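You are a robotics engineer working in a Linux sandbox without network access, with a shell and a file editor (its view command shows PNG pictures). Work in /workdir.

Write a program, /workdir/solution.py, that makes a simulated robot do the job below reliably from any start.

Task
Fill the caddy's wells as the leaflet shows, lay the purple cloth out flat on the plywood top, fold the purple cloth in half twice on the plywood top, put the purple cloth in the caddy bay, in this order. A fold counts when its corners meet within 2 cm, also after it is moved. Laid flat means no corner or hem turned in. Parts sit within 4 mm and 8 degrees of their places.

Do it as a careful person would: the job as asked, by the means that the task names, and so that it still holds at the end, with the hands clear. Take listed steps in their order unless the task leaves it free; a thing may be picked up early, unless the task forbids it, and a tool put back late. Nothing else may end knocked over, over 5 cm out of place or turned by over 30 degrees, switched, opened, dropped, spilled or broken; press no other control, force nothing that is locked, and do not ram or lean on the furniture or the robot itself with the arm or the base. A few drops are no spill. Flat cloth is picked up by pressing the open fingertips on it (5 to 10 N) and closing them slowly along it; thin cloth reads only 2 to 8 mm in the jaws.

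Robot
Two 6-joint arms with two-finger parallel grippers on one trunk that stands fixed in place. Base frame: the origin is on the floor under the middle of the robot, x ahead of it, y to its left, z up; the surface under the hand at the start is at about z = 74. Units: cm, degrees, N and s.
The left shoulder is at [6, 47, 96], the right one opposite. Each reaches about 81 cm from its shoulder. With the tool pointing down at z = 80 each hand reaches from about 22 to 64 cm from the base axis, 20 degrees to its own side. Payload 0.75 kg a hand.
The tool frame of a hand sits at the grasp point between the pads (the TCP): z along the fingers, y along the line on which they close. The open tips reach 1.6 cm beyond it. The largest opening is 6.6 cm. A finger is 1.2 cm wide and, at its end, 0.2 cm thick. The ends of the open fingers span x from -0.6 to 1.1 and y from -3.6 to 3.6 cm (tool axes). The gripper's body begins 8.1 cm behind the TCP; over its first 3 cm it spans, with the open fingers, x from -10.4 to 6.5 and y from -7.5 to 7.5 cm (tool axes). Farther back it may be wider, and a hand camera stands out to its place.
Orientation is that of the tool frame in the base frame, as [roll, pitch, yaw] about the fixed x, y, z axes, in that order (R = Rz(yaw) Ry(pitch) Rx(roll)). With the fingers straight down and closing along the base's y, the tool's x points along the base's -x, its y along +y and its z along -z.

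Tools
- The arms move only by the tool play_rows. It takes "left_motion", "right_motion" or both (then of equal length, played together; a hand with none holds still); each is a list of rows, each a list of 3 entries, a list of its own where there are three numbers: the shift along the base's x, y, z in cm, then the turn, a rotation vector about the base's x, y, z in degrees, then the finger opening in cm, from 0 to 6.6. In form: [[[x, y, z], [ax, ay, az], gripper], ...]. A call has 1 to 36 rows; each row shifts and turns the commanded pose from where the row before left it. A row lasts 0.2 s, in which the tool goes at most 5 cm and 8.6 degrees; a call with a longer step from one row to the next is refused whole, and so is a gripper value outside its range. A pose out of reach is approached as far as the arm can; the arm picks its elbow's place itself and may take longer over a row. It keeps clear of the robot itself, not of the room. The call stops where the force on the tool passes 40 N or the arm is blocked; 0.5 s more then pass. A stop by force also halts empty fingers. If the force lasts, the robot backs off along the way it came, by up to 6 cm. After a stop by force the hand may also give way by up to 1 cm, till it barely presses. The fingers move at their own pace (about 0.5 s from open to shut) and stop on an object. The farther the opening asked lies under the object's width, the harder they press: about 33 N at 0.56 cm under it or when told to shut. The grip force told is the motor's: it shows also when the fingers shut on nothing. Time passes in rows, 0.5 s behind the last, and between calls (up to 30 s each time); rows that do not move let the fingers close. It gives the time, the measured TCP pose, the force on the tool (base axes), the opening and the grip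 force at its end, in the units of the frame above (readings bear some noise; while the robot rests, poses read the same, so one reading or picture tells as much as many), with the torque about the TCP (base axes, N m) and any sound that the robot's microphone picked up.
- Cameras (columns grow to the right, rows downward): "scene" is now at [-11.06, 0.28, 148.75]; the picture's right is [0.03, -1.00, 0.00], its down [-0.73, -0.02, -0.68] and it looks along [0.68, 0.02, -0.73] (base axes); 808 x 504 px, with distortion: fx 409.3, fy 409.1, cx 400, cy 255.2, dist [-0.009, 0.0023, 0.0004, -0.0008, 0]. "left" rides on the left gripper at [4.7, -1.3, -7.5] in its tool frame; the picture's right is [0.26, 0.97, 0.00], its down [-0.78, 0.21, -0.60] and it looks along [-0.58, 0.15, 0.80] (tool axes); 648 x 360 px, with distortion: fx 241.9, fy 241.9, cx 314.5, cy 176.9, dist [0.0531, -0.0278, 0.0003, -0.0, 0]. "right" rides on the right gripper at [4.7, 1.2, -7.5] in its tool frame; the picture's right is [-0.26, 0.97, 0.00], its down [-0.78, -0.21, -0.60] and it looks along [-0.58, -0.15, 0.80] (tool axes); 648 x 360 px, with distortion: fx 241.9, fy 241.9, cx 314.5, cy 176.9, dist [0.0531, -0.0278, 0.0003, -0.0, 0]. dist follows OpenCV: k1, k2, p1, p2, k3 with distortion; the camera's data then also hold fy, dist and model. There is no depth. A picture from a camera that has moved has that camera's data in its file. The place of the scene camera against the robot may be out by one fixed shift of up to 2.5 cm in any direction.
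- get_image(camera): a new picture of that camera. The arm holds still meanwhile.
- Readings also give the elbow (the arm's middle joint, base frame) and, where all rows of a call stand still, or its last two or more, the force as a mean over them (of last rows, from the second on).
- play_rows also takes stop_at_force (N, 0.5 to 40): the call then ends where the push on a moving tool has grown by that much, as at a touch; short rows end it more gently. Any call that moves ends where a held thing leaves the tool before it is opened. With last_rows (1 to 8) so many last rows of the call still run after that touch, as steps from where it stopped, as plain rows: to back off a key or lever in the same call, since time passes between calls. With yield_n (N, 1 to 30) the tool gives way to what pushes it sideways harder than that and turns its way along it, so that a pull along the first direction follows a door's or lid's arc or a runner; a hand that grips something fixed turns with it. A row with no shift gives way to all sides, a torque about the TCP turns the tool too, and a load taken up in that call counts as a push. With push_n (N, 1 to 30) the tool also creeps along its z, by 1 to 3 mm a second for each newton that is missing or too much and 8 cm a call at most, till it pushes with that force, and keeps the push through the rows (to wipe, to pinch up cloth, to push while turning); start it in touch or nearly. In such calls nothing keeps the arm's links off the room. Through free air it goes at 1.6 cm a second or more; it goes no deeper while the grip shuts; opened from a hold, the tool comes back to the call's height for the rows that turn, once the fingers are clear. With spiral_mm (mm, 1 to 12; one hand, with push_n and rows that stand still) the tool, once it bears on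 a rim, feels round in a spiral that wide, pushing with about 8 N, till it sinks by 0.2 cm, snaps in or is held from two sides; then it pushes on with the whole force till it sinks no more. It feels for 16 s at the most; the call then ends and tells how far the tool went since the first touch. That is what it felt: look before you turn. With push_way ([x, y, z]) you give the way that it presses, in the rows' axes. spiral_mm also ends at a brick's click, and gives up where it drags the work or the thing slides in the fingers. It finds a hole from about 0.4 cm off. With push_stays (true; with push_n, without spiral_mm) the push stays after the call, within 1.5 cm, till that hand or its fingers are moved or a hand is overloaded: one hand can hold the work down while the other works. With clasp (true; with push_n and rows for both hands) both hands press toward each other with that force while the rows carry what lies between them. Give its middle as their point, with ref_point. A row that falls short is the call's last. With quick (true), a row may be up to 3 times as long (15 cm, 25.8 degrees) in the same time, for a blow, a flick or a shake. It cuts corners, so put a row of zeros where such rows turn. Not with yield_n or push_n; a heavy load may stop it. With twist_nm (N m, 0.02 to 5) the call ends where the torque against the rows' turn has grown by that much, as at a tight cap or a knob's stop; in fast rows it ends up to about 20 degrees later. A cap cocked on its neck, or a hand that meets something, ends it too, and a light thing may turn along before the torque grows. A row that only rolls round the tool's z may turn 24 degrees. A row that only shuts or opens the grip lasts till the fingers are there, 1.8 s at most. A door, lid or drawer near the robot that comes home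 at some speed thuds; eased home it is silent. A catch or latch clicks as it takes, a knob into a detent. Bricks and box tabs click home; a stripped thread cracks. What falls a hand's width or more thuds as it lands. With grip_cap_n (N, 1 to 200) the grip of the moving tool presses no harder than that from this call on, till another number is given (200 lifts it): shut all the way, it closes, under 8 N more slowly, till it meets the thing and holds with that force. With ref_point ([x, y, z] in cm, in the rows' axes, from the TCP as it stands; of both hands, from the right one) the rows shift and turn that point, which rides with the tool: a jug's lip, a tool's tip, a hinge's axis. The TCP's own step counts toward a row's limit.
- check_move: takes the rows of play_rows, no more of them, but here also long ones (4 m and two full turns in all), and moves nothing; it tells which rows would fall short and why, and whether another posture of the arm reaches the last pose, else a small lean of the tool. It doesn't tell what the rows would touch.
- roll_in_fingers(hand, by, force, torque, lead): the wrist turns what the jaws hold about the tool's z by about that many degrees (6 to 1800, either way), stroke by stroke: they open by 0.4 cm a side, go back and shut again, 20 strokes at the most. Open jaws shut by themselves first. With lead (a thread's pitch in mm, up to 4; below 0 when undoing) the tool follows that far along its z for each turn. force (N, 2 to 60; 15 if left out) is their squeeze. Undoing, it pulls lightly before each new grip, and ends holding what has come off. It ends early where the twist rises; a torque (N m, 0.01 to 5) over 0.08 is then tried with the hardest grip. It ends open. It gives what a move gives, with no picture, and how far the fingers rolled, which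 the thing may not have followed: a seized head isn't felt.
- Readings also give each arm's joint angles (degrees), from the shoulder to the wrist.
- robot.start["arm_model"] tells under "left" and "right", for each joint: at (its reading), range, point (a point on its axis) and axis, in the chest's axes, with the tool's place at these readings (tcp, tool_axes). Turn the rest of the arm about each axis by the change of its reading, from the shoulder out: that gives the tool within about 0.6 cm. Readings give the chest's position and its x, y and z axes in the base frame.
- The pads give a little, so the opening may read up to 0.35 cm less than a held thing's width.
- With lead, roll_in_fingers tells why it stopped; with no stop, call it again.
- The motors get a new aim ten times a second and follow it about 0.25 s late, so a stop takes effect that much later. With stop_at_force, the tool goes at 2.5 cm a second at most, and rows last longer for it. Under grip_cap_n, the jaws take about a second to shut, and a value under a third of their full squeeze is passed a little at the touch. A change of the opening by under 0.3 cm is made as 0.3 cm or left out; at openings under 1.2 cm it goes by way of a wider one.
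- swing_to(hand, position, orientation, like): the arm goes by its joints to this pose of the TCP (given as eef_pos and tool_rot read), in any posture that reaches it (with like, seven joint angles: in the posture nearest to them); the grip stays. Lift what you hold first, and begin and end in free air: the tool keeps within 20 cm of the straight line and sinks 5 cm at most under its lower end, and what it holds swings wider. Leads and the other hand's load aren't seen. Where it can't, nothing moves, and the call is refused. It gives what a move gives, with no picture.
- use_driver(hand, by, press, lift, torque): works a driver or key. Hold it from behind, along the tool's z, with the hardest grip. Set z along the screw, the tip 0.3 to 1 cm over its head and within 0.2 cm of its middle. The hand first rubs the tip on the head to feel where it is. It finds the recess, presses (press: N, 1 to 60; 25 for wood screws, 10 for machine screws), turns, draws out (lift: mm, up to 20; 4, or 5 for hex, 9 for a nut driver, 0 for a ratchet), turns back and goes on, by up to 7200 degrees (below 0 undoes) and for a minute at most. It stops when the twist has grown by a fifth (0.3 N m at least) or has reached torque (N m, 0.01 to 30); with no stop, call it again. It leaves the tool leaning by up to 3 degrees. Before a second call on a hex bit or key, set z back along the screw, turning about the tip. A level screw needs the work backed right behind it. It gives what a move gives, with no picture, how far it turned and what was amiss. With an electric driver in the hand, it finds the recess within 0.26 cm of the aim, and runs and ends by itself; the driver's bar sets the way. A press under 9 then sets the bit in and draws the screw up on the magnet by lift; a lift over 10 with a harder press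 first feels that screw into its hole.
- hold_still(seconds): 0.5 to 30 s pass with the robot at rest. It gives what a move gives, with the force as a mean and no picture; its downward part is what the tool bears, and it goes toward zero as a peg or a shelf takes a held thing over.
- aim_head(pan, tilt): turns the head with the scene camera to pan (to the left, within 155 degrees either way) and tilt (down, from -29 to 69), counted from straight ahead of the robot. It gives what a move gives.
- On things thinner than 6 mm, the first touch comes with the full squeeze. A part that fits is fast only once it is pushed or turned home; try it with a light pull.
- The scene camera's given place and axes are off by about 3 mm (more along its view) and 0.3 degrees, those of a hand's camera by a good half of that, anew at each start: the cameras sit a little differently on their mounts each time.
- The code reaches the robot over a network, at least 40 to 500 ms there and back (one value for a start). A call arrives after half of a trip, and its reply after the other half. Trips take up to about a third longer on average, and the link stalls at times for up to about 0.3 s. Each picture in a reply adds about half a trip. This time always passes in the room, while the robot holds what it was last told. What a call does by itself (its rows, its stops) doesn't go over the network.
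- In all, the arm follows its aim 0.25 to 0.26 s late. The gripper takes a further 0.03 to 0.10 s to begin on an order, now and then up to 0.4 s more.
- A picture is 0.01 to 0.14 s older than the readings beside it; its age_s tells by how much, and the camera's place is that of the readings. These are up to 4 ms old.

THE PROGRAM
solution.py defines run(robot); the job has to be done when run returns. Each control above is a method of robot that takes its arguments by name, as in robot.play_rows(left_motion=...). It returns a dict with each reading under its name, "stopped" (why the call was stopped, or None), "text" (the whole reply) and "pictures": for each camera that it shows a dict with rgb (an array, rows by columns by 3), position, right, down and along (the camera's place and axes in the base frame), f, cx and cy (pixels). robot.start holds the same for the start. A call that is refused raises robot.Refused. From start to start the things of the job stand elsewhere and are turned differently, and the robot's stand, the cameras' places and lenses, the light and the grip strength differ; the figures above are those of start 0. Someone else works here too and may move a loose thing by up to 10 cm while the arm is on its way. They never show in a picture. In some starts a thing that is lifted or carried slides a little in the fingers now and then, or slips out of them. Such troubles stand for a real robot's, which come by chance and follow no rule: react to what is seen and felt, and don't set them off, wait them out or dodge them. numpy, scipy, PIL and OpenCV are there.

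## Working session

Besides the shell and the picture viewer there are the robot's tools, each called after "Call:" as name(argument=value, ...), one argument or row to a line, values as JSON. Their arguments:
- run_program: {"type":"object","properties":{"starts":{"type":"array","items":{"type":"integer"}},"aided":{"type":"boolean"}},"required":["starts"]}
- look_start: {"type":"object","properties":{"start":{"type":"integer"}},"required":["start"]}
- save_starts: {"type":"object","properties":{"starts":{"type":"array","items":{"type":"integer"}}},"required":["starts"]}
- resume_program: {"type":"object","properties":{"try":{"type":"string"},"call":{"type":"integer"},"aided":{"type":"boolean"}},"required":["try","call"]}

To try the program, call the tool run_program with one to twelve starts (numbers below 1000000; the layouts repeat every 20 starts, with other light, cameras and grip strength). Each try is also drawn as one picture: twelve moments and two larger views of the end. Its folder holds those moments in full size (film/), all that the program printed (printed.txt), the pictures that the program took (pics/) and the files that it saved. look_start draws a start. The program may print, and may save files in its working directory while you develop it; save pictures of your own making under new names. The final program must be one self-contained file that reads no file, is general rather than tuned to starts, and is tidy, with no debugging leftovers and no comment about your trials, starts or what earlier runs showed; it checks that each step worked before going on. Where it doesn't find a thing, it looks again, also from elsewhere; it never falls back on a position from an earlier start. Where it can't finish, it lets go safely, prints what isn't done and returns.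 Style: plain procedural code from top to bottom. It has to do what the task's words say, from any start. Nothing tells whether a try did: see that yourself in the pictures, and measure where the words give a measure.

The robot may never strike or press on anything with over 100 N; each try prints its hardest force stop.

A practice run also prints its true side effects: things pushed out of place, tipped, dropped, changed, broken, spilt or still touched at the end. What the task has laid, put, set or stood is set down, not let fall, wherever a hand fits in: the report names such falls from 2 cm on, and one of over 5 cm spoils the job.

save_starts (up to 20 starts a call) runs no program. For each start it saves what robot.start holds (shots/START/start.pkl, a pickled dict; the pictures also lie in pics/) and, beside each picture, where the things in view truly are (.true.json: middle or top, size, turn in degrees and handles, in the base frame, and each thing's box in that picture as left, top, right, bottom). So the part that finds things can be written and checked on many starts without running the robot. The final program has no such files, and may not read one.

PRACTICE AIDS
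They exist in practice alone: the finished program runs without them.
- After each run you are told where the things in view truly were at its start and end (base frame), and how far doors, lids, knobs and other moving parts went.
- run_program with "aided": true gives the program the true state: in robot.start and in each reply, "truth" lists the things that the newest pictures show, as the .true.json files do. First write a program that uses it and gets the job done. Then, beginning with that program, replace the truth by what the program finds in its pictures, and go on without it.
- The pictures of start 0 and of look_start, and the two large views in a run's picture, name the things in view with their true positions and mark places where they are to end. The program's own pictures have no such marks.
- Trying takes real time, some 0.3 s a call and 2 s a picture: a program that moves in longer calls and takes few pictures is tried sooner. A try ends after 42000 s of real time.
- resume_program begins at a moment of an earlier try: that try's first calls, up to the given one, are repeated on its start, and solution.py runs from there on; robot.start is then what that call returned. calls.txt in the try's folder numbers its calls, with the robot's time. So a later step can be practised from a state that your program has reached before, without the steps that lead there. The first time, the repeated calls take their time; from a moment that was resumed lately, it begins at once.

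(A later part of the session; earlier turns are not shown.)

```bash
cd /workdir && cat src/grasp.py src/fill.py
```

```text
# --------------------------------------------------------- planning a grasp

PAD = np.array([0.45, 0.0, 0.5])
AZIMUTHS, TILTS = range(0, 360, 15), (-16, -8, 0, 8, 16, 24, 32, 39, 46, 53, 60)
CARRY_HEIGHT, PICK_SLACK, PLACE_SLACK, REGRASP_COST = 13.0, 0.9, 0.5, 4.0


def grasp_heights(name):
    """Heights over the part's foot at which the pads may hold it: low, high on the body, on the cap."""
    body, length = PARTS[name][0][2], PARTS[name][-1][2]
    low = max(CADDY_HEIGHT - BAY_FLOOR + 1.45, length - 4.8)
    return [low] + [body - 1.0] * (body - 1.0 > low + 0.5) + [length - 0.55] * (length - 0.55 > body or length < 5)


def grasp_width(name, height, azimuth):
    """The part's width between the pads; None where they would not meet its faces squarely."""
    size = next(piece[0] for piece in PARTS[name] if height < piece[2])
    return size[0] if len(size) == 1 else None if azimuth % 90 else size[azimuth % 180 == 0]


def grasp_pose(pose, grasp):
    """The tool's pose for a grasp (height, tilt, azimuth) of a part that has this pose."""
    rot = pose[1] @ tool_rot(grasp[2], grasp[1])
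    return pose[0] + pose[1][:, 2] * grasp[0] - rot @ PAD, rot


def hover_distance(job, pose, lowest):
    """How far the tool has to draw back along its axis for a thing at the height lowest to clear the parts."""
    return min(20.0, (job["table"] + CARRY_HEIGHT - lowest) / max(-pose[1][2, 2], 0.3))


def grasp_costs(job, name, pose, slack, any_turn=False):
    """What each grasp of the part costs at this pose, by height, tilt and azimuth; inf where it can't be done."""
    heights = grasp_heights(name)
    costs = np.full((len(heights), len(TILTS), len(AZIMUTHS)), np.inf)
    for index in np.ndindex(costs.shape):
        grasp = (heights[index[0]], TILTS[index[1]], AZIMUTHS[index[2]])
        width = grasp_width(name, grasp[0], 90 if any_turn else grasp[2])
        tool = grasp_pose(pose, grasp)
        if width is None or tool[1][2, 2] > -0.45:
            continue
        q = joints_at(job, "right", *tool)
        margin = joint_margin(q)
        if margin < -2.5:
            continue
        hover = hover_distance(job, tool, tool[0][2] - 1.6)
        points = hand_points(min(width + 2 * slack, FULL_OPEN)) @ tool[1].T
        path = np.array([backed(tool, share * hover)[0] for share in (0, 0.15, 0.33, 0.6, 1)] + [tool[0] + h * UP for h in (3, 7, 12)])
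        ground = ground_clearance(job, tool[0] + points)
        own = ground if any_turn else part_distance(name, *pose, path[:3, None] + points).min(0)
        fingers, body = np.split(np.minimum(ground, own), [-len(BODY_POINTS)])
        if min(fingers.min(), body.min() - 0.3) < 0.05:
            continue
        around = clearance(job, path[:, None] + points, name).min()
        above = min(joint_margin(joints_at(job, "right", *high)) for high in (backed(tool, hover), raised(tool, CARRY_HEIGHT)))
        posture = 0.02 * abs(grasp[1]) + 0.006 * abs(q[5]) + 0.5 * max(0, 4 - margin) + 0.25 * max(0, -above)
        costs[index] = (posture + 10 * max(0, 0.3 - fingers.min()) + 3 * max(0, 1.3 - body.min())
                        + 8 * max(0, 1.2 - around) ** 2 + 100 * max(0, 0.15 - around))
    return costs


def seating_costs(job, name):
    """The grasp costs at the part's well, with a liking for low grasps and for those that square the part."""
    costs = grasp_costs(job, name, well_pose(job, name), PLACE_SLACK)
    for row, height in zip(costs, grasp_heights(name)):
        row += 0.4 * height + 5.0 * (part_symmetry(name) > 0 and height > PARTS[name][0][2])
    return costs


def cheapest(name, costs):
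    index = np.unravel_index(np.argmin(costs), costs.shape)
    return float(costs[index]), (grasp_heights(name)[index[0]], TILTS[index[1]], AZIMUTHS[index[2]])


def cheapest_transfer(name, here, there):
    """The best grasp that suits both places, and by how much the part ends up turned about its axis."""
    return min((*cheapest(name, here + np.roll(there, -turn // 15, 2)), turn) for turn in range(0, 360, part_symmetry(name) or 15))


def plan_transfer(job, name):
    """How to take a part and where to: into its well, or to the bay for a better grasp. None if there is no way."""
    pick, seat = grasp_costs(job, name, job["loose"][name], PICK_SLACK), seating_costs(job, name)
    cost, grasp, turn = cheapest_transfer(name, pick, seat)
    plan = {"cost": cost, "grasp": grasp, "turn": turn, "spot": None}
    for spot in ((-5.5, 0.0), (-3.0, 3.5), (-8.0, -3.5)):
        pose = (caddy_point(job["caddy"], *spot, BAY_FLOOR), np.eye(3))
        if plan["cost"] <= pick.min() + seat.min() + REGRASP_COST + 1.0:
            break
        if clearance(job, pose[0][None] + UP, name)[0] < 3.9:
            continue
        stop = grasp_costs(job, name, pose, PICK_SLACK, any_turn=True)
        for turn in AZIMUTHS:
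            there = np.roll(stop, -turn // 15, 2)
            cost, grasp = cheapest(name, pick + there)
            cost += REGRASP_COST + cheapest_transfer(name, there, seat)[0]
            if cost < plan["cost"]:
                plan = {"cost": cost, "grasp": grasp, "turn": turn, "spot": pose[0]}
    note("plan", name, plan, "least", pick.min(), seat.min())
    return plan if plan["cost"] < 80 else None


# -------------------------------------------------------- filling the wells

LEAFLET_STEPS = (("tin", "blue", "green"), ("red", "teal"), ("white", "orange"))
SURVEY_VIEWS = (((30.0, -22.0, 106.0), -20), ((30.0, -55.0, 106.0), 25))
PART_GRIP = 25


def survey(job):
    """Look over the top with the right hand and the head, and find the caddy and all parts that are not seated."""
    cams = []
    for pos, azimuth in SURVEY_VIEWS:
        cross_to(job, "right", (np.array(pos), tool_rot(azimuth, 4)), FULL_OPEN, rest=1)
        cams.append(hand_look(job, "right"))
    cams.append(scene_look(job))
    track_caddy(job, cams[-1])
    search_parts(job, cams, [name for name in PARTS if name not in job["seated"]])
    note("survey", {name: part_error(job, name, *pose) for name, pose in job["loose"].items()})  # DEV


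def track_caddy(job, cam):
    """Follow the caddy in a scene picture, wherever it has been pushed to."""
    hidden = np.zeros(cam["rgb"].shape[:2], np.uint8)
    for name, pose in part_poses(job).items():
        blot_part(hidden, cam, name, *pose, 1)
    spread = [1e-3] * 6 + [1, 1, 3]
    _, caddy, _, count, share = fit_caddy(dict(cam, hidden=hidden), job["caddy"], spread, (3, 2, 2))
    if share < 0.6 or count < 80:
        _, found, _, more, _ = fit_caddy(cam, search_caddy(cam, job["table"]), spread, (4, 3, 2, 2))
        caddy, count = (found, more) if more > count else (caddy, count)
    note("track caddy", caddy["pos"] - job["caddy"]["pos"], caddy["yaw"], count, share)
    if count >= 80 and (np.linalg.norm(caddy["pos"] - job["caddy"]["pos"]) > 0.3 or abs(caddy["yaw"] - job["caddy"]["yaw"]) > 1):
        job["caddy"] = caddy


def in_view(cam, name, pos, rot):
    """Whether most of a part at this pose would show in the picture."""
    corners = pos + np.vstack([piece_corners(piece) for piece in PARTS[name]]) @ rot.T
    return np.mean(visible(cam, project(cam, corners)) & ((corners - cam["pos"]) @ cam["axes"][2] > 4)) > 0.85


def neighbours_in_place(job, cam, name):
    """Check the loose parts round this one against the picture; False if one of them is not where it was."""
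    for other, pose in list(job["loose"].items()):
        near = other != name and np.linalg.norm(pose[0] - job["loose"][name][0]) < 16
        if near and in_view(behind_others(job, cam, other, pose[0]), other, *pose):
            found = refine_part(job, cam, other, *pose, 1.2)
            if found is None and colour_shares(colour_classes(cam), cam, other, *pose)[1] < 0.5:
                return False
            job["loose"][other] = found or pose
    return True


def approach_part(job, name):
    """Plan a grasp and bring the open hand just short of it, checking the part's place on the way. Gives the plan."""
    for _ in range(3):
        plan, before = plan_transfer(job, name), job["loose"][name]
        if plan is None:
            return None
        tool = grasp_pose(before, plan["grasp"])
        hover = hover_distance(job, tool, tool[0][2] - 1.6)
        cross_to(job, "right", backed(tool, hover), FULL_OPEN, rest=1)
        cam = hand_look(job, "right")
        pose = refine_part(job, cam, name, *before, 1.8)
        if pose is None or not neighbours_in_place(job, cam, name):
            return None
        job["loose"][name] = pose
        if np.linalg.norm(pose[0] - before[0]) < 1.0 and np.linalg.norm(vec_rot(pose[1] @ before[1].T)) < 10:
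            break
    plan["width"] = grasp_width(name, plan["grasp"][0], plan["grasp"][2])
    opening = min(plan["width"] + 2 * PICK_SLACK, FULL_OPEN)
    tool = grasp_pose(pose, plan["grasp"])
    short = next((d for d in np.arange(1.0, hover, 0.5)
                  if part_distance(name, *pose, backed(tool, d)[0] + tool[1] @ TIP) > 0.8), hover)
    for _ in range(3):
        arrive(job, {"right": backed(tool, short)}, 0.3, 2, grips={"right": opening}, step=3.0)
        pose = refine_part(job, hand_look(job, "right"), name, *pose, 0.7)
        if pose is None:
            move(job, "right", [backed(tool, hover)], step=3.0)
            return None
        job["loose"][name] = pose
        tool = grasp_pose(pose, plan["grasp"])
        if np.linalg.norm((tool_pose(job, "right")[0] - backed(tool, short)[0]) @ tool[1][:, :2]) < 0.35:
            break
    note("approached", name, part_error(job, name, *pose))  # DEV
    return plan


def take_part(job, name, plan):
    """Close the fingers on the part and lift it. Gives the load: the part's name and its pose in the tool's axes."""
    pose = job["loose"][name]
    tool = grasp_pose(pose, plan["grasp"])
    stopped = move(job, "right", [tool], step=1.3, rest=2)
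    pos, rot = tool_pose(job, "right")
    note("at grasp", (pos - tool[0]) @ tool[1], job["right"]["force"])
    if not stopped and np.linalg.norm(pos - tool[0]) > 0.35:
        resync(job, ["right"], 0.7)
        move(job, "right", [tool], rest=2)
        pos, rot = tool_pose(job, "right")
        note("at grasp", (pos - tool[0]) @ tool[1], job["right"]["force"])
    if not stopped and np.linalg.norm(pos - tool[0]) < 0.9:
        set_grip(job, "right", 0.0, 2, grip_cap_n=PART_GRIP)
        note("closed", job["right"]["opening"], plan["width"])
        if -0.6 < job["right"]["opening"] - plan["width"] < 0.35:
            held = grasp_pose((np.zeros(3), np.eye(3)), plan["grasp"])
            load = (name, -held[1].T @ held[0] + (tool[0] - pos) @ rot * [1, 0, 1], held[1].T)
            del job["loose"][name]
            move(job, "right", [raised(tool, 3), raised(tool, CARRY_HEIGHT)], step=3.0)
            return load
        set_grip(job, "right", min(plan["width"] + 2 * PICK_SLACK, FULL_OPEN))
    move(job, "right", [backed(tool, hover_distance(job, tool, tool[0][2] - 1.6))], step=2.0)
    return None


def carrying_pose(load, pose):
    """The tool's pose at which the load has this pose."""
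    rot = pose[1] @ load[2].T
    return pose[0] - rot @ load[1], rot


def load_pose(job, load):
    pos, rot = tool_pose(job, "right")
    return pos + rot @ load[1], rot @ load[2]


def measure_load(job, cam, load, doubt):
    """The load's pose in the fingers as this picture shows it."""
    pos, rot = tool_pose(job, "right")
    own = dict(cam, pos=(cam["pos"] - pos) @ rot, axes=cam["axes"] @ rot)
    pivot = float((PAD - load[1]) @ load[2][:, 2])
    spread = [doubt, 0.03, doubt, 0.4, 15 * doubt, 0.4]
    if part_symmetry(load[0]) and pivot > PARTS[load[0]][0][2]:
        spread[3::2] = 0.4 + 3 * np.abs(load[2][::2, 2])
    fits = [fit_part(own, *load, spread, (10, 7, 4, 3, 2), pivot)]
    if fits[0][3] < 0.7:
        fits += [fit_part(own, *load, spread, (10, 7, 4, 3, 2), pivot, [*(load[2][:, 2] * slide), 0, turn, 0])
                 for slide in (-0.8, -0.4, 0, 0.4) for turn in (-16, -8, 0, 8, 16)]
    foot, axes, count, share = max(fits, key=lambda fit: fit[3])
    note("load", load[0], foot - load[1], vec_rot(axes @ load[2].T), count, share, part_error(job, load[0], pos + rot @ foot, rot @ axes))
    return (load[0], foot, axes) if count >= 25 and share > 0.5 else load


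def sight_well(job, cam, load):
    """Fit the caddy in a hand picture. Gives the shift by which the hand must aim off, or None if it isn't seen there."""
    hidden = cam["hidden"].copy()
    for name, pose in (part_poses(job) | {load[0]: load_pose(job, load)}).items():
        blot_part(hidden, cam, name, *pose, 4)
    fitted, caddy, _, count, share = fit_caddy(dict(cam, hidden=hidden), job["caddy"], [0.15] * 3 + [0.4] * 3 + [0.3, 0.3, 1.0])
    well = well_pose(dict(job, caddy=caddy), load[0])[0] + CADDY_HEIGHT * UP
    shift = cam["pos"] + cam["axes"].T @ fitted["axes"] @ (well - fitted["pos"]) - well
    note("well", count, share, "caddy moved", caddy["pos"] - job["caddy"]["pos"], caddy["yaw"], "shift", shift)
    if count < 50 or share < 0.55:
        return None
    job["caddy"] = caddy
    return shift


def still_held(job, plan):
    return abs(job["right"]["opening"] - plan["width"]) < 0.7


def goal_pose(job, name, plan):
    if plan["spot"] is not None:
        return plan["spot"], rot_z(plan["turn"])
    pos, rot = well_pose(job, name)
    return pos, rot @ rot_z(plan["turn"])


def carry_part(job, load, plan):
    """Carry the load to where the camera has it and its goal in view. Gives the load and the aim's shift, as measured."""
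    above = raised(carrying_pose(load, goal_pose(job, load[0], plan)), CARRY_HEIGHT - BAY_FLOOR)
    back = above[1][:, 2] * [1, 1, 0] / above[1][2, 2] * CARRY_HEIGHT
    views = [(above[0] + share * back, above[1]) for share in (1.0, 0.7, 0.4, 0.0)]
    cross_to(job, "right", max(views, key=lambda view: min(0, joint_margin(joints_at(job, "right", *view)))), load=load, rest=1)
    if not still_held(job, plan):
        return None, None
    cam = hand_look(job, "right")
    load = measure_load(job, cam, load, 0.3)
    return load, sight_well(job, cam, load)


def lower_part(job, load, plan, shift):
    """Set the load into its well, feeling for the rim, or down in the bay. Gives whether it has got to the floor."""
    name, in_well = load[0], plan["spot"] is None
    entry = CADDY_HEIGHT - BAY_FLOOR + 0.6 if in_well else 0.8

    def tool_at(height):
        pos, rot = goal_pose(job, name, plan)
        return carrying_pose(load, (pos + shift + height * UP, rot))

    move(job, "right", [tool_at(CARRY_HEIGHT - BAY_FLOOR), tool_at(entry + 2.5)], step=3.5, rest=1)
    for attempt in range(4):
        for _ in range(3):
            arrive(job, {"right": tool_at(entry)}, 0.2 if in_well else 1.0, step=1.2)
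            if not still_held(job, plan):
                return False
            cam = hand_look(job, "right")
            load = measure_load(job, cam, load, 0.15)
            seen = sight_well(job, cam, load) if in_well else None
            shift = shift if seen is None else seen
            pos, rot = tool_pose(job, "right")
            if np.linalg.norm((pos + rot @ load[1] - goal_pose(job, name, plan)[0] - shift)[:2]) < (0.25 if in_well else 1.5):
                break
        note("entry", load_pose(job, load)[0] - goal_pose(job, name, plan)[0] - shift, "true", well_error(job, name))
        feel = {"spiral_mm": 4 + 2 * attempt} if in_well else {}
        play(job, "right", still_rows(0.0, 4), push_n=9 if in_well else 3, push_way=[0, 0, -1], **feel)
        note("pushed", job["time"], job["text"][:330].replace("\n", " "))
        if not still_held(job, plan):
            return False
        load = measure_load(job, hand_look(job, "right"), load, 0.15)
        left = load_pose(job, load)[0] - goal_pose(job, name, plan)[0] - shift
        note("left", left, job["right"]["force"], "true", well_error(job, name))
        if left[2] < 1.0:
            return True
    return False


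def release_part(job, plan):
    """Open the fingers a little and draw back along them."""
    set_grip(job, "right", min(plan["width"] + 2 * PLACE_SLACK, FULL_OPEN))
    tool = tool_pose(job, "right")
    hover = hover_distance(job, tool, tool[0][2] - 1.6)
    move(job, "right", [backed(tool, 0.3 * hover), backed(tool, hover)], step=2.0, rest=1)


def is_seated(job, cam, name, turn):
    """Whether the picture shows the part upright and down in its well."""
    pos, rot = well_pose(job, name)
    cam = behind_others(job, cam, name, pos)
    found, axes, count, share = fit_part(cam, name, pos, rot @ rot_z(turn), [0.3, 0.3, 0.8, 3, 3, 2], (7, 5, 3, 2),
                                         1.5, above=pos[2] + CADDY_HEIGHT)
    note("seated?", name, found - pos, vec_rot(axes @ (rot @ rot_z(turn)).T), count, share, "true", well_error(job, name))
    return count >= 20 and share > 0.45 and np.abs(found - pos).max() < 0.9 and axes[2, 2] > math.cos(math.radians(8))


def transfer_part(job, name):
    """One go at a part: into its well, or to the bay for a better grasp. False if things were not as expected."""
    plan = approach_part(job, name)
    load = plan and take_part(job, name, plan)
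    if not load:
        return False
    load, shift = carry_part(job, load, plan)
    down = load is not None and lower_part(job, load, plan, np.zeros(3) if shift is None else shift)
    release_part(job, plan)
    if down and plan["spot"] is not None:
        job["loose"][name] = goal_pose(job, name, plan)
    elif down and is_seated(job, hand_look(job, "right"), name, plan["turn"]):
        job["seated"].add(name)
    return name in job["seated"] or name in job["loose"]


def fill_wells(job):
    """Put the parts into their wells in the leaflet's order."""
    survey(job)
    for name in [name for step in LEAFLET_STEPS for name in step]:
        for _ in range(4):
            if name in job["seated"]:
                break
            if name not in job["loose"] or not transfer_part(job, name):
                survey(job)
    return len(job["seated"]) == len(PARTS)
```

```bash
cd /workdir && cat src/caddy.py src/items.py src/room.py
```

```text
# ------------------------------------------------- the caddy and its wells

CADDY_HALF, CADDY_HEIGHT, BAY_END, BAY_FLOOR, WALL = (16.6, 10.4), 3.0, 3.4, 0.4, 0.6
WELLS = {"tin": ((12.81, 6.42), (5.78,)), "blue": ((13.21, -0.81), (4.67,)), "green": ((13.2, -7.23), (3.97, 4.0)),
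         "red": ((6.61, 6.81), (2.8, 5.22)), "teal": ((6.81, 0.79), (3.58,)), "orange": ((6.81, -3.83), (2.68,)),
         "white": ((6.81, -8.14), (4.39, 2.41))}


def line_edges(a, b, normal, step):
    count = max(2, int(np.linalg.norm(np.subtract(b, a)) / step))
    share = (np.arange(count)[:, None] + 0.5) / count
    points = np.array(a, float) + share * np.subtract(b, a)
    return np.hstack([points, np.tile(unit(np.subtract(b, a)), (count, 1)), np.tile(normal, (count, 1))])


def rim_edges(middle, size, z, step):
    """Points round a circle or a rectangle: place, tangent and outward normal in each row."""
    if len(size) == 1:
        turn = np.linspace(0, 2 * np.pi, max(12, int(np.pi * size[0] / step)), endpoint=False)
        out = np.stack([np.cos(turn), np.sin(turn), 0 * turn], 1)
        return np.hstack([at_height(middle, z) + out * size[0] / 2, np.cross(UP, out), out])
    sides = []
    for out in np.array([[1.0, 0, 0], [0, 1, 0], [-1, 0, 0], [0, -1, 0]]):
        along = np.cross(UP, out)
        half = np.array([size[0], size[1], 0]) / 2
        mid = at_height(middle, z) + out * half
        sides.append(line_edges(mid - along * (half - 0.15), mid + along * (half - 0.15), out, step))
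    return np.vstack(sides)


def caddy_edges(caddy, eye, step=0.45):
    """The caddy's edges as seen from eye, with normals that point to the brighter side."""
    turn = rot_z(caddy["yaw"])
    local_eye = turn.T @ (eye - caddy["pos"])
    parts = [rim_edges(middle, size, CADDY_HEIGHT, step) for middle, size in WELLS.values()]
    top = rim_edges((0, 0), 2 * np.array(CADDY_HALF), CADDY_HEIGHT, 1.6 * step)
    facing = np.sum((local_eye - top[:, :3]) * top[:, 6:9], 1) > 0
    foot = top[facing] - [0, 0, CADDY_HEIGHT, 0, 0, 0, 0, 0, 0]
    brow = top[facing & (top[:, 0] > BAY_END)] * [1, 1, 1, 1, 1, 1, -1, -1, -1]
    inner = CADDY_HALF[1] - WALL - 0.3
    parts += [top[~facing], foot, brow,
              line_edges((BAY_END, -inner, CADDY_HEIGHT), (BAY_END, inner, CADDY_HEIGHT), (1, 0, 0), step)]
    edges = np.vstack(parts).reshape(-1, 3, 3) @ turn.T
    edges[:, 0] += caddy["pos"]
    firmness = np.ones(len(edges))
    start = sum(len(part) for part in parts[:-3])
    firmness[start:start + len(foot)] = 0.15
    return edges.reshape(-1, 9), firmness


def edge_field(cam, blur):
    """Brightness gradients, flattened so that weak and strong edges count alike."""
    level = cv2.GaussianBlur(np.log(grey_of(cam) + 8), (0, 0), blur)
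    field = np.dstack([cv2.Sobel(level, cv2.CV_32F, 1, 0), cv2.Sobel(level, cv2.CV_32F, 0, 1)]) * (blur / 8)
    field /= np.linalg.norm(field, axis=2, keepdims=True) + 0.05
    if "hidden" in cam:
        field[cam["hidden"] > 0] = 0
    field[[0, -1]] = 0
    field[:, [0, -1]] = 0
    return field


def coarse_turn(cam, caddy, span):
    """The camera turned, by up to span degrees, to where the caddy's edges match best."""
    edges, _ = caddy_edges(caddy, cam["pos"], 0.9)
    _, normals = edge_pixels(cam, edges)
    field = edge_field(cam, 2.2)
    local = (edges[:, :3] - cam["pos"]) @ cam["axes"].T
    near = local[:, 2] > 0.45 * np.linalg.norm(local, axis=1)
    grid = np.arange(-span, span + 0.01, 0.75)
    turns = np.array([(a, b, c) for a in grid for b in grid for c in (-2.5, 0, 2.5)])
    turned = np.einsum("kij,nj->kni", Rotation.from_rotvec(turns, degrees=True).as_matrix(), local[near])
    pixels = project(dict(cam, pos=np.zeros(3), axes=np.eye(3)), turned)
    score = np.sum(sample(field, pixels) * normals[near], (1, 2)) * (1 - 0.1 * np.sum(turns ** 2, 1) / span ** 2)
    return dict(cam, axes=rot_vec(turns[np.argmax(score)]) @ cam["axes"])


def shifted_caddy(caddy, change):
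    return {"pos": caddy["pos"] + [change[0], change[1], 0], "yaw": caddy["yaw"] + change[2]}


def caddy_point(caddy, x, y, z=0.0):
    return caddy["pos"] + rot_z(caddy["yaw"]) @ np.array([x, y, z], float)


def fit_caddy(cam, caddy, spread, reaches=(7, 5, 3, 2, 2), start=None):
    """Lay the caddy's model on the picture by moving the camera (6 values) and the caddy (3), within spread.

    Gives the camera, the caddy, the camera's information matrix, how many edge points agree, and their share."""
    grey = grey_of(cam)
    prior = np.diag(1 / np.asarray(spread, float) ** 2)
    change = np.zeros(9)
    if start is not None:
        change[:6] = np.r_[start["pos"] - cam["pos"], vec_rot(start["axes"].T @ cam["axes"])]
    for reach in reaches:
        now, placed = moved(cam, change[:6]), shifted_caddy(caddy, change[6:])
        edges, firmness = caddy_edges(placed, now["pos"])
        pixels, normals = edge_pixels(now, edges)
        use = visible(cam, pixels) & ((edges[:, :3] - now["pos"]) @ now["axes"][2] > 3)
        if use.sum() < 20:
            return cam, caddy, np.zeros((6, 6)), 0, 0.0
        steps, values = profiles(grey, pixels[use], normals[use], reach)
        offset, height = best_peak(steps, values[:, 4:] - values[:, :-4])
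        contrast = height / (values.min(1) + 10)
        weights = firmness[use] * np.clip((contrast - 0.04) / 0.15, 0, 1)
        local = (edges[use, :3] - placed["pos"]) @ rot_z(placed["yaw"])

        def pixels_of(c):
            trial = shifted_caddy(caddy, c[6:])
            return project(moved(cam, c[:6]), trial["pos"] + local @ rot_z(trial["yaw"]).T)

        change, gained, miss = solve_edges(pixels_of, change, pixels[use] + normals[use] * offset[:, None],
                                           normals[use], weights, prior, np.zeros(9), 0.45 * reach)
    agree = (np.abs(miss) < 0.8) & (contrast > 0.06)
    return (moved(cam, change[:6]), shifted_caddy(caddy, change[6:]), gained[:6, :6],
            int(agree.sum()), float(agree.mean()))


def top_view(cam, image, x_range, y_range, z, cell):
    """The image resampled on a level plane: rows run along x, columns along y."""
    xs, ys = np.arange(*x_range, cell), np.arange(*y_range, cell)
    grid = np.stack(np.meshgrid(xs, ys, [z], indexing="ij"), -1)[:, :, 0]
    pixels = project(cam, grid).astype(np.float32)
    return cv2.remap(image, pixels, None, cv2.INTER_LINEAR, borderMode=cv2.BORDER_REPLICATE), grid, pixels


def search_caddy(cam, table_z):
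    """Rough place of the caddy: a dark slab with bright sides, then its edges."""
    cell = 0.5
    grey, grid, _ = top_view(cam, grey_of(cam), (5, 100), (-70, 60), table_z + CADDY_HEIGHT, cell)
    dark = np.clip(2.4 - 3 * grey / np.median(grey[grid[..., 0] > 25]), -1, 1).astype(np.float32)
    u, v = np.meshgrid(np.arange(-20, 20.1, cell), np.arange(-20, 20.1, cell), indexing="ij")
    best = (-np.inf,)
    for yaw in range(-40, 41, 5):
        x, y = np.tensordot(rot_z(-yaw)[:2, :2], np.stack([u, v]), 1)
        beyond = np.maximum(np.abs(x) - CADDY_HALF[0], np.abs(y) - CADDY_HALF[1])
        slab = (x > -6) * ((beyond < 0) * 0.5 - ((beyond > 0.5) & (beyond < 3)))
        score = cv2.matchTemplate(dark, slab.astype(np.float32), cv2.TM_CCORR)
        i, j = np.unravel_index(np.argmax(score), score.shape)
        best = max(best, (score[i, j], yaw, i + len(u) // 2, j + len(u) // 2))
    rough = {"pos": at_height(grid[best[2], best[3]], table_z), "yaw": float(best[1])}
    field = edge_field(cam, 1.3)
    steps = np.arange(-2.4, 2.41, 0.3)
    shifts = np.array([(a, b, 0) for a in steps for b in steps])
    best = (-np.inf,)
    for turn in np.arange(-6, 6.1, 2):
        edges, _ = caddy_edges(shifted_caddy(rough, (0, 0, turn)), cam["pos"], 0.9)
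        _, normals = edge_pixels(cam, edges)
        score = np.sum(sample(field, project(cam, edges[:, :3] + shifts[:, None])) * normals, (1, 2))
        best = max(best, (score.max(), *shifts[np.argmax(score), :2], turn))
    return shifted_caddy(rough, best[1:])


# --------------------------------------------------------------- the parts

# Each part is a stack of pieces: (diameter or two side lengths, foot, top, radius of the edges).
PARTS = {"tin": [((5.6,), 0.0, 3.75, 0.17), ((5.62,), 3.75, 4.8, 0.05)],
         "blue": [((4.48,), 0.0, 9.2, 0.2), ((4.18,), 9.2, 11.2, 0.14)],
         "green": [((3.8, 3.8), 0.0, 7.25, 0.4), ((2.1,), 7.25, 9.2, 0.08)],
         "red": [((2.6, 5.0), 0.0, 7.82, 0.38), ((2.1,), 7.82, 9.8, 0.1)],
         "teal": [((3.39,), 0.0, 8.0, 0.22), ((2.1,), 8.0, 10.0, 0.12)],
         "orange": [((2.48,), 0.0, 4.8, 0.2), ((2.1,), 4.8, 6.8, 0.08)],
         "white": [((4.2, 2.2), 0.0, 5.8, 0.33)]}


def piece_distance(piece, local):
    """Signed distance from points, in the part's own axes, to one piece of it."""
    size, foot, top, _ = piece
    rise = np.abs(local[..., 2] - (foot + top) / 2) - (top - foot) / 2
    if len(size) == 1:
        gaps = np.stack([np.hypot(local[..., 0], local[..., 1]) - size[0] / 2, rise], -1)
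    else:
        gaps = np.stack([np.abs(local[..., 0]) - size[0] / 2, np.abs(local[..., 1]) - size[1] / 2, rise], -1)
    return np.linalg.norm(np.maximum(gaps, 0), axis=-1) + np.minimum(gaps.max(-1), 0)


def piece_corners(piece):
    size, foot, top, _ = piece
    if len(size) == 1:
        ring = [direction(turn) * size[0] / 2 for turn in range(0, 360, 20)]
    else:
        ring = [(a * size[0] / 2, b * size[1] / 2) for a in (-1, 1) for b in (-1, 1)]
    return np.array([at_height(point, z) for point in ring for z in (foot, top)])


def piece_outline(piece, eye, step):
    """The outline of one piece, and its top rim if that is sharp, as seen from eye, with outward normals."""
    size, foot, top, radius = piece
    core = np.array(size) - 2 * radius
    low, high = foot + radius, top - radius
    found = []
    for z, way in ((low, -1), (high, 1)):
        rim = rim_edges((0, 0), core, z, step)
        side_seen = np.sum((eye - rim[:, :3]) * rim[:, 6:9], 1) > 0
        rim[:, 8] = way
        found.append(rim[side_seen != (way * (eye[2] - z) > 0)])
    if radius < 0.06 and eye[2] > high:
        found.append(rim[side_seen] * [1, 1, 1, 1, 1, 1, 1, 1, -1])
    if len(size) == 1:
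        spread = math.degrees(math.acos(min(1.0, core[0] / 2 / max(math.hypot(eye[0], eye[1]), 1e-6))))
        posts = [direction(heading(eye) + side * spread) * core[0] / 2 for side in (-1, 1) if spread > 0]
    else:
        posts = [np.array([a, b]) * core / 2 for a in (-1, 1) for b in (-1, 1)
                 if (a * eye[0] > core[0] / 2) != (b * eye[1] > core[1] / 2)]
    found += [line_edges(at_height(post, low), at_height(post, high), at_height(unit(post), 0), step) for post in posts]
    edges = np.vstack(found)
    normal = np.cross(edges[:, 3:6], eye - edges[:, :3])
    normal *= (np.sign(np.sum(normal * edges[:, 6:9], 1)) / np.linalg.norm(normal, axis=1))[:, None]
    return np.hstack([edges[:, :3] + radius * normal, edges[:, 3:6], normal])


def part_outline(name, pos, rot, eye, step=0.25):
    """The visible outlines of a part's pieces, in the base frame."""
    eye = rot.T @ (eye - pos)
    pieces = PARTS[name]
    found = []
    for piece in pieces:
        edges = piece_outline(piece, eye, step)
        way = eye - edges[:, :3]
        way /= np.linalg.norm(way, axis=1, keepdims=True)
        sight = edges[:, None, :3] + way[:, None] * np.arange(0.1, 9, 0.3)[:, None]
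        for other in pieces:
            if other is not piece:
                keep = piece_distance(other, sight).min(1) > -0.02
                edges, sight = edges[keep], sight[keep]
        found.append(edges)
    edges = np.vstack(found).reshape(-1, 3, 3) @ rot.T
    edges[:, 0] += pos
    return edges.reshape(-1, 9)


def blot_part(mask, cam, name, pos, rot, grow=0):
    for piece in PARTS[name]:
        blot(mask, cam, pos + piece_corners(piece) @ rot.T, grow)


def fit_part(cam, name, pos, rot, spread, reaches=(6, 4, 2.5, 2), pivot=0.0, start=None, above=-np.inf):
    """Lay a part's outline on the picture by a shift and a turn about its axis' point at height pivot.

    Outline points below the height above are left out. Gives its pose, the number of outline points that agree and their share."""
    colours = cv2.GaussianBlur(cam["rgb"].astype(np.float32), (0, 0), 0.6)
    prior = np.diag(1 / np.asarray(spread, float) ** 2)

    def placed(c):
        turned = rot_vec(c[3:]) @ rot
        return pos + c[:3] + (rot - turned)[:, 2] * pivot, turned

    change = np.zeros(6) if start is None else np.array(start, float)
    for reach in reaches:
        now_pos, now_rot = placed(change)
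        edges = part_outline(name, now_pos, now_rot, cam["pos"])
        pixels, normals = edge_pixels(cam, edges)
        use = visible(cam, pixels) & (edges[:, 2] > above) & ((edges[:, :3] - cam["pos"]) @ cam["axes"][2] > 1.5)
        if use.sum() < 12:
            return pos, rot, 0, 0.0
        steps, values = profiles(colours, pixels[use], normals[use], reach)
        offset, height = best_peak(steps, np.linalg.norm(values[:, 4:] - values[:, :-4], axis=2))
        contrast = height / (np.linalg.norm(values, axis=2).mean(1) + 20)
        weights = np.clip((contrast - 0.04) / 0.15, 0, 1) * 0.5
        local = (edges[use, :3] - now_pos) @ now_rot

        def pixels_of(c):
            trial_pos, trial_rot = placed(c)
            return project(cam, trial_pos + local @ trial_rot.T)

        change, _, miss = solve_edges(pixels_of, change, pixels[use] + normals[use] * offset[:, None],
                                      normals[use], weights, prior, np.zeros(6), 0.5 * reach)
    agree = (np.abs(miss) < 1.0) & (contrast > 0.08)
    fit_part.last = (edges[use], pixels[use] + normals[use] * offset[:, None], normals[use], weights, miss)  # DEV
    return *placed(change), int(agree.sum()), float(agree.mean())


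# ------------------------------------------- the top and what stands on it

LEAFLET_HEIGHT, LEAFLET_LEAN = 26.0, 23.0
PLATFORM = ((-40.0, -80.0, 0.0), (20.0, 80.0, 83.0))


def beside_caddy(job):
    """Points of the top that lie to both sides of the caddy."""
    local = lattice(np.arange(-8, 17), np.r_[-28:-12, 13:29], [0])
    return job["caddy"]["pos"] + local @ rot_z(job["caddy"]["yaw"]).T


def largest_patch(mask):
    count, labels, stats, _ = cv2.connectedComponentsWithStats(mask.astype(np.uint8))
    return labels == 1 + np.argmax(stats[1:, cv2.CC_STAT_AREA]) if count > 1 else labels > 0


def caddy_mask(job, cam):
    mask = np.zeros(cam["rgb"].shape[:2], np.uint8)
    corners = lattice([-1, 1], [-1, 1], [0, 1]) * [*CADDY_HALF, CADDY_HEIGHT]
    blot(mask, cam, job["caddy"]["pos"] + corners @ rot_z(job["caddy"]["yaw"]).T, 2)
    return mask > 0


def find_top(job, cam):
    """The corners of the visible top, anticlockwise, and the two ends of the leaflet's foot."""
    cell, first = 0.5, np.array([10.0, -90.0])
    classes = colour_classes(cam)
    classes[caddy_mask(job, cam)] = UNSEEN
    pixels = top_view(cam, classes, (first[0], 120), (first[1], 100), job["table"], cell)[2]
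    classes = cv2.remap(classes, pixels, None, cv2.INTER_NEAREST, borderValue=UNSEEN)
    wood = cv2.morphologyEx((classes == WOOD).astype(np.uint8), cv2.MORPH_OPEN, np.ones((9, 9)))
    count, labels, stats, _ = cv2.connectedComponentsWithStats(wood)
    areas = stats[:, cv2.CC_STAT_AREA] * (np.arange(count) > 0)
    if areas.max() * cell ** 2 < 1000:
        return False
    hull = cv2.approxPolyDP(cv2.convexHull(np.argwhere((areas > 0.15 * areas.max())[labels]).astype(np.int32)), 2.0, True)[:, 0]
    job["top"] = first + cell * hull
    covered = cv2.fillConvexPoly(np.zeros_like(wood), hull[:, ::-1], 1) & (1 - wood) & ~np.isin(classes, (UNSEEN, PURPLE))
    sheet = largest_patch(cv2.morphologyEx(covered, cv2.MORPH_OPEN, np.ones((5, 23))))
    columns = np.flatnonzero(sheet.any(0))
    rows = np.argmax(sheet[:, columns], 0)
    clear = (classes[rows - 2, columns] == WOOD) & np.isin(classes[rows + 2, columns], (GREY, PALE))
    job["leaflet"] = None
    if sheet.sum() * cell ** 2 > 200 and clear.sum() > 12:
        far = int(np.percentile(np.argwhere(sheet)[:, 0], 85))
        sides = [at_height(first + cell * np.array([far, column]), job["table"]) for column in np.flatnonzero(sheet[far])[[0, -1]]]
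        job["leaflet"] = leaflet_foot(cam, first + cell * np.c_[rows, columns][clear], sides)
    return True


def leaflet_foot(cam, points, sides):
    """The ends of the leaflet's foot, from points on it and from where its two sides cover the top."""
    agreeing = [np.abs(turned(points - point, -yaw)[:, 0]) < 0.6 for point in points[::2] for yaw in range(-40, 41, 2)]
    points = points[max(agreeing, key=np.sum)]
    middle = at_height(points.mean(0), sides[0][2])
    along = unit([np.polyfit(points[:, 1], points[:, 0], 1)[0], 1, 0])
    normal = np.cross(along, UP) - UP * math.tan(math.radians(LEAFLET_LEAN))
    hits = [cam["pos"] + (side - cam["pos"]) * (normal @ (middle - cam["pos"])) / (normal @ (side - cam["pos"])) for side in sides]
    return np.array([middle + along * (along @ (hit - middle)) for hit in hits])[:, :2]


def inside_top(job, points):
    """How far inside the top's edges the points lie."""
    sides = np.roll(job["top"], -1, 0) - job["top"]
    inward = turned(sides / np.linalg.norm(sides, axis=1, keepdims=True), 90)
    return np.min(points[..., :2] @ inward.T - np.sum(inward * job["top"], 1), axis=-1)


def leaflet_distance(job, points):
    """Distance to the leaflet, which leans back from its foot."""
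    if job["leaflet"] is None:
        return np.full(points.shape[:-1], np.inf)
    right, left = job["leaflet"]
    local = (points - at_height(right, job["table"])) @ rot_z(heading(left - right) - 90)
    local[..., 0] -= np.clip(local[..., 2], 0, LEAFLET_HEIGHT) * math.tan(math.radians(LEAFLET_LEAN))
    return box_distance(local, (0, -0.5, -5), (22, np.linalg.norm(left - right) + 0.5, LEAFLET_HEIGHT))


def caddy_local(job, points):
    return (points - job["caddy"]["pos"]) @ rot_z(job["caddy"]["yaw"])


def bay_distance(local):
    return box_distance(local, (WALL - CADDY_HALF[0], WALL - CADDY_HALF[1], BAY_FLOOR), (BAY_END, CADDY_HALF[1] - WALL, 50))


def caddy_distance(job, points):
    local = caddy_local(job, points)
    return np.maximum(box_distance(local, (-CADDY_HALF[0], -CADDY_HALF[1], -5), (*CADDY_HALF, CADDY_HEIGHT)),
                      -bay_distance(local))


def well_pose(job, name):
    return caddy_point(job["caddy"], *WELLS[name][0], BAY_FLOOR), rot_z(job["caddy"]["yaw"])


def part_poses(job, without=None):
    """Where each part that is known stands or lies."""
    poses = job["loose"] | {name: well_pose(job, name) for name in job["seated"]}
    return {name: pose for name, pose in poses.items() if name != without}


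def part_distance(name, pos, rot, points):
    local = (points - pos) @ rot
    return np.min([piece_distance(piece, local) for piece in PARTS[name]], 0)


def clearance(job, points, without=None):
    """The distance from each point to the nearest thing, the top and the caddy left out."""
    points = np.asarray(points, np.float32)
    least = np.minimum(leaflet_distance(job, points) - 0.7, box_distance(points, *PLATFORM) - 0.5)
    for name, (pos, rot) in part_poses(job, without).items():
        middle = pos + rot[:, 2] * PARTS[name][-1][2] / 2
        near = np.sum((points - middle.astype(np.float32)) ** 2, -1) < 10.0 ** 2
        least[near] = np.minimum(least[near], part_distance(name, pos, rot, points[near]))
    return np.minimum(least, 4.0)


def ground_clearance(job, points):
    return np.minimum(points[..., 2] - job["table"], caddy_distance(job, points))


# A finger at several depths along the tool's z: the span of its x, and its thickness.
FINGER_SECTIONS = [(1.6, 0.1, 1.1, 0.25), (0.6, -0.3, 1.3, 0.55), (-0.5, -0.6, 1.5, 0.9), (-1.7, -0.6, 1.8, 1.3),
                   (-3.0, -0.6, 2.1, 1.75), (-4.5, -0.6, 2.7, 2.3), (-6.3, -1.2, 2.9, 2.7)]
BODY_POINTS = np.vstack([
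    lattice([-3, 0, 3], np.linspace(-7.5, 7.5, 9), [-8.1]), lattice([-3, 3], [-7.5, -4, 4, 7.5], [-11]),
    lattice([-3.5, 3.5], [-3.5, 0, 3.5], [-15, -20]),
    *[lattice([x], [-2.6, 0, 2.6], [z]) for x, z in ((3.7, -7.6), (5.6, -6.4), (6.6, -8.3), (6.0, -10.5))],
    *[lattice([x], [-2.8, 0, 2.8], [z]) for x, z in ((-5.5, -9), (-8, -8.5), (-10.4, -9.3), (-13, -11), (-16, -12.5), (-16, -15))]])


def hand_points(opening):
    """Points on the hand's surface, in the tool's axes."""
    finger = np.vstack([lattice(np.linspace(low, high, 3), [opening / 2, opening / 2 + thickness], [z])
                        for z, low, high, thickness in FINGER_SECTIONS])
    return np.vstack([finger, finger * [1, -1, 1], BODY_POINTS])
```

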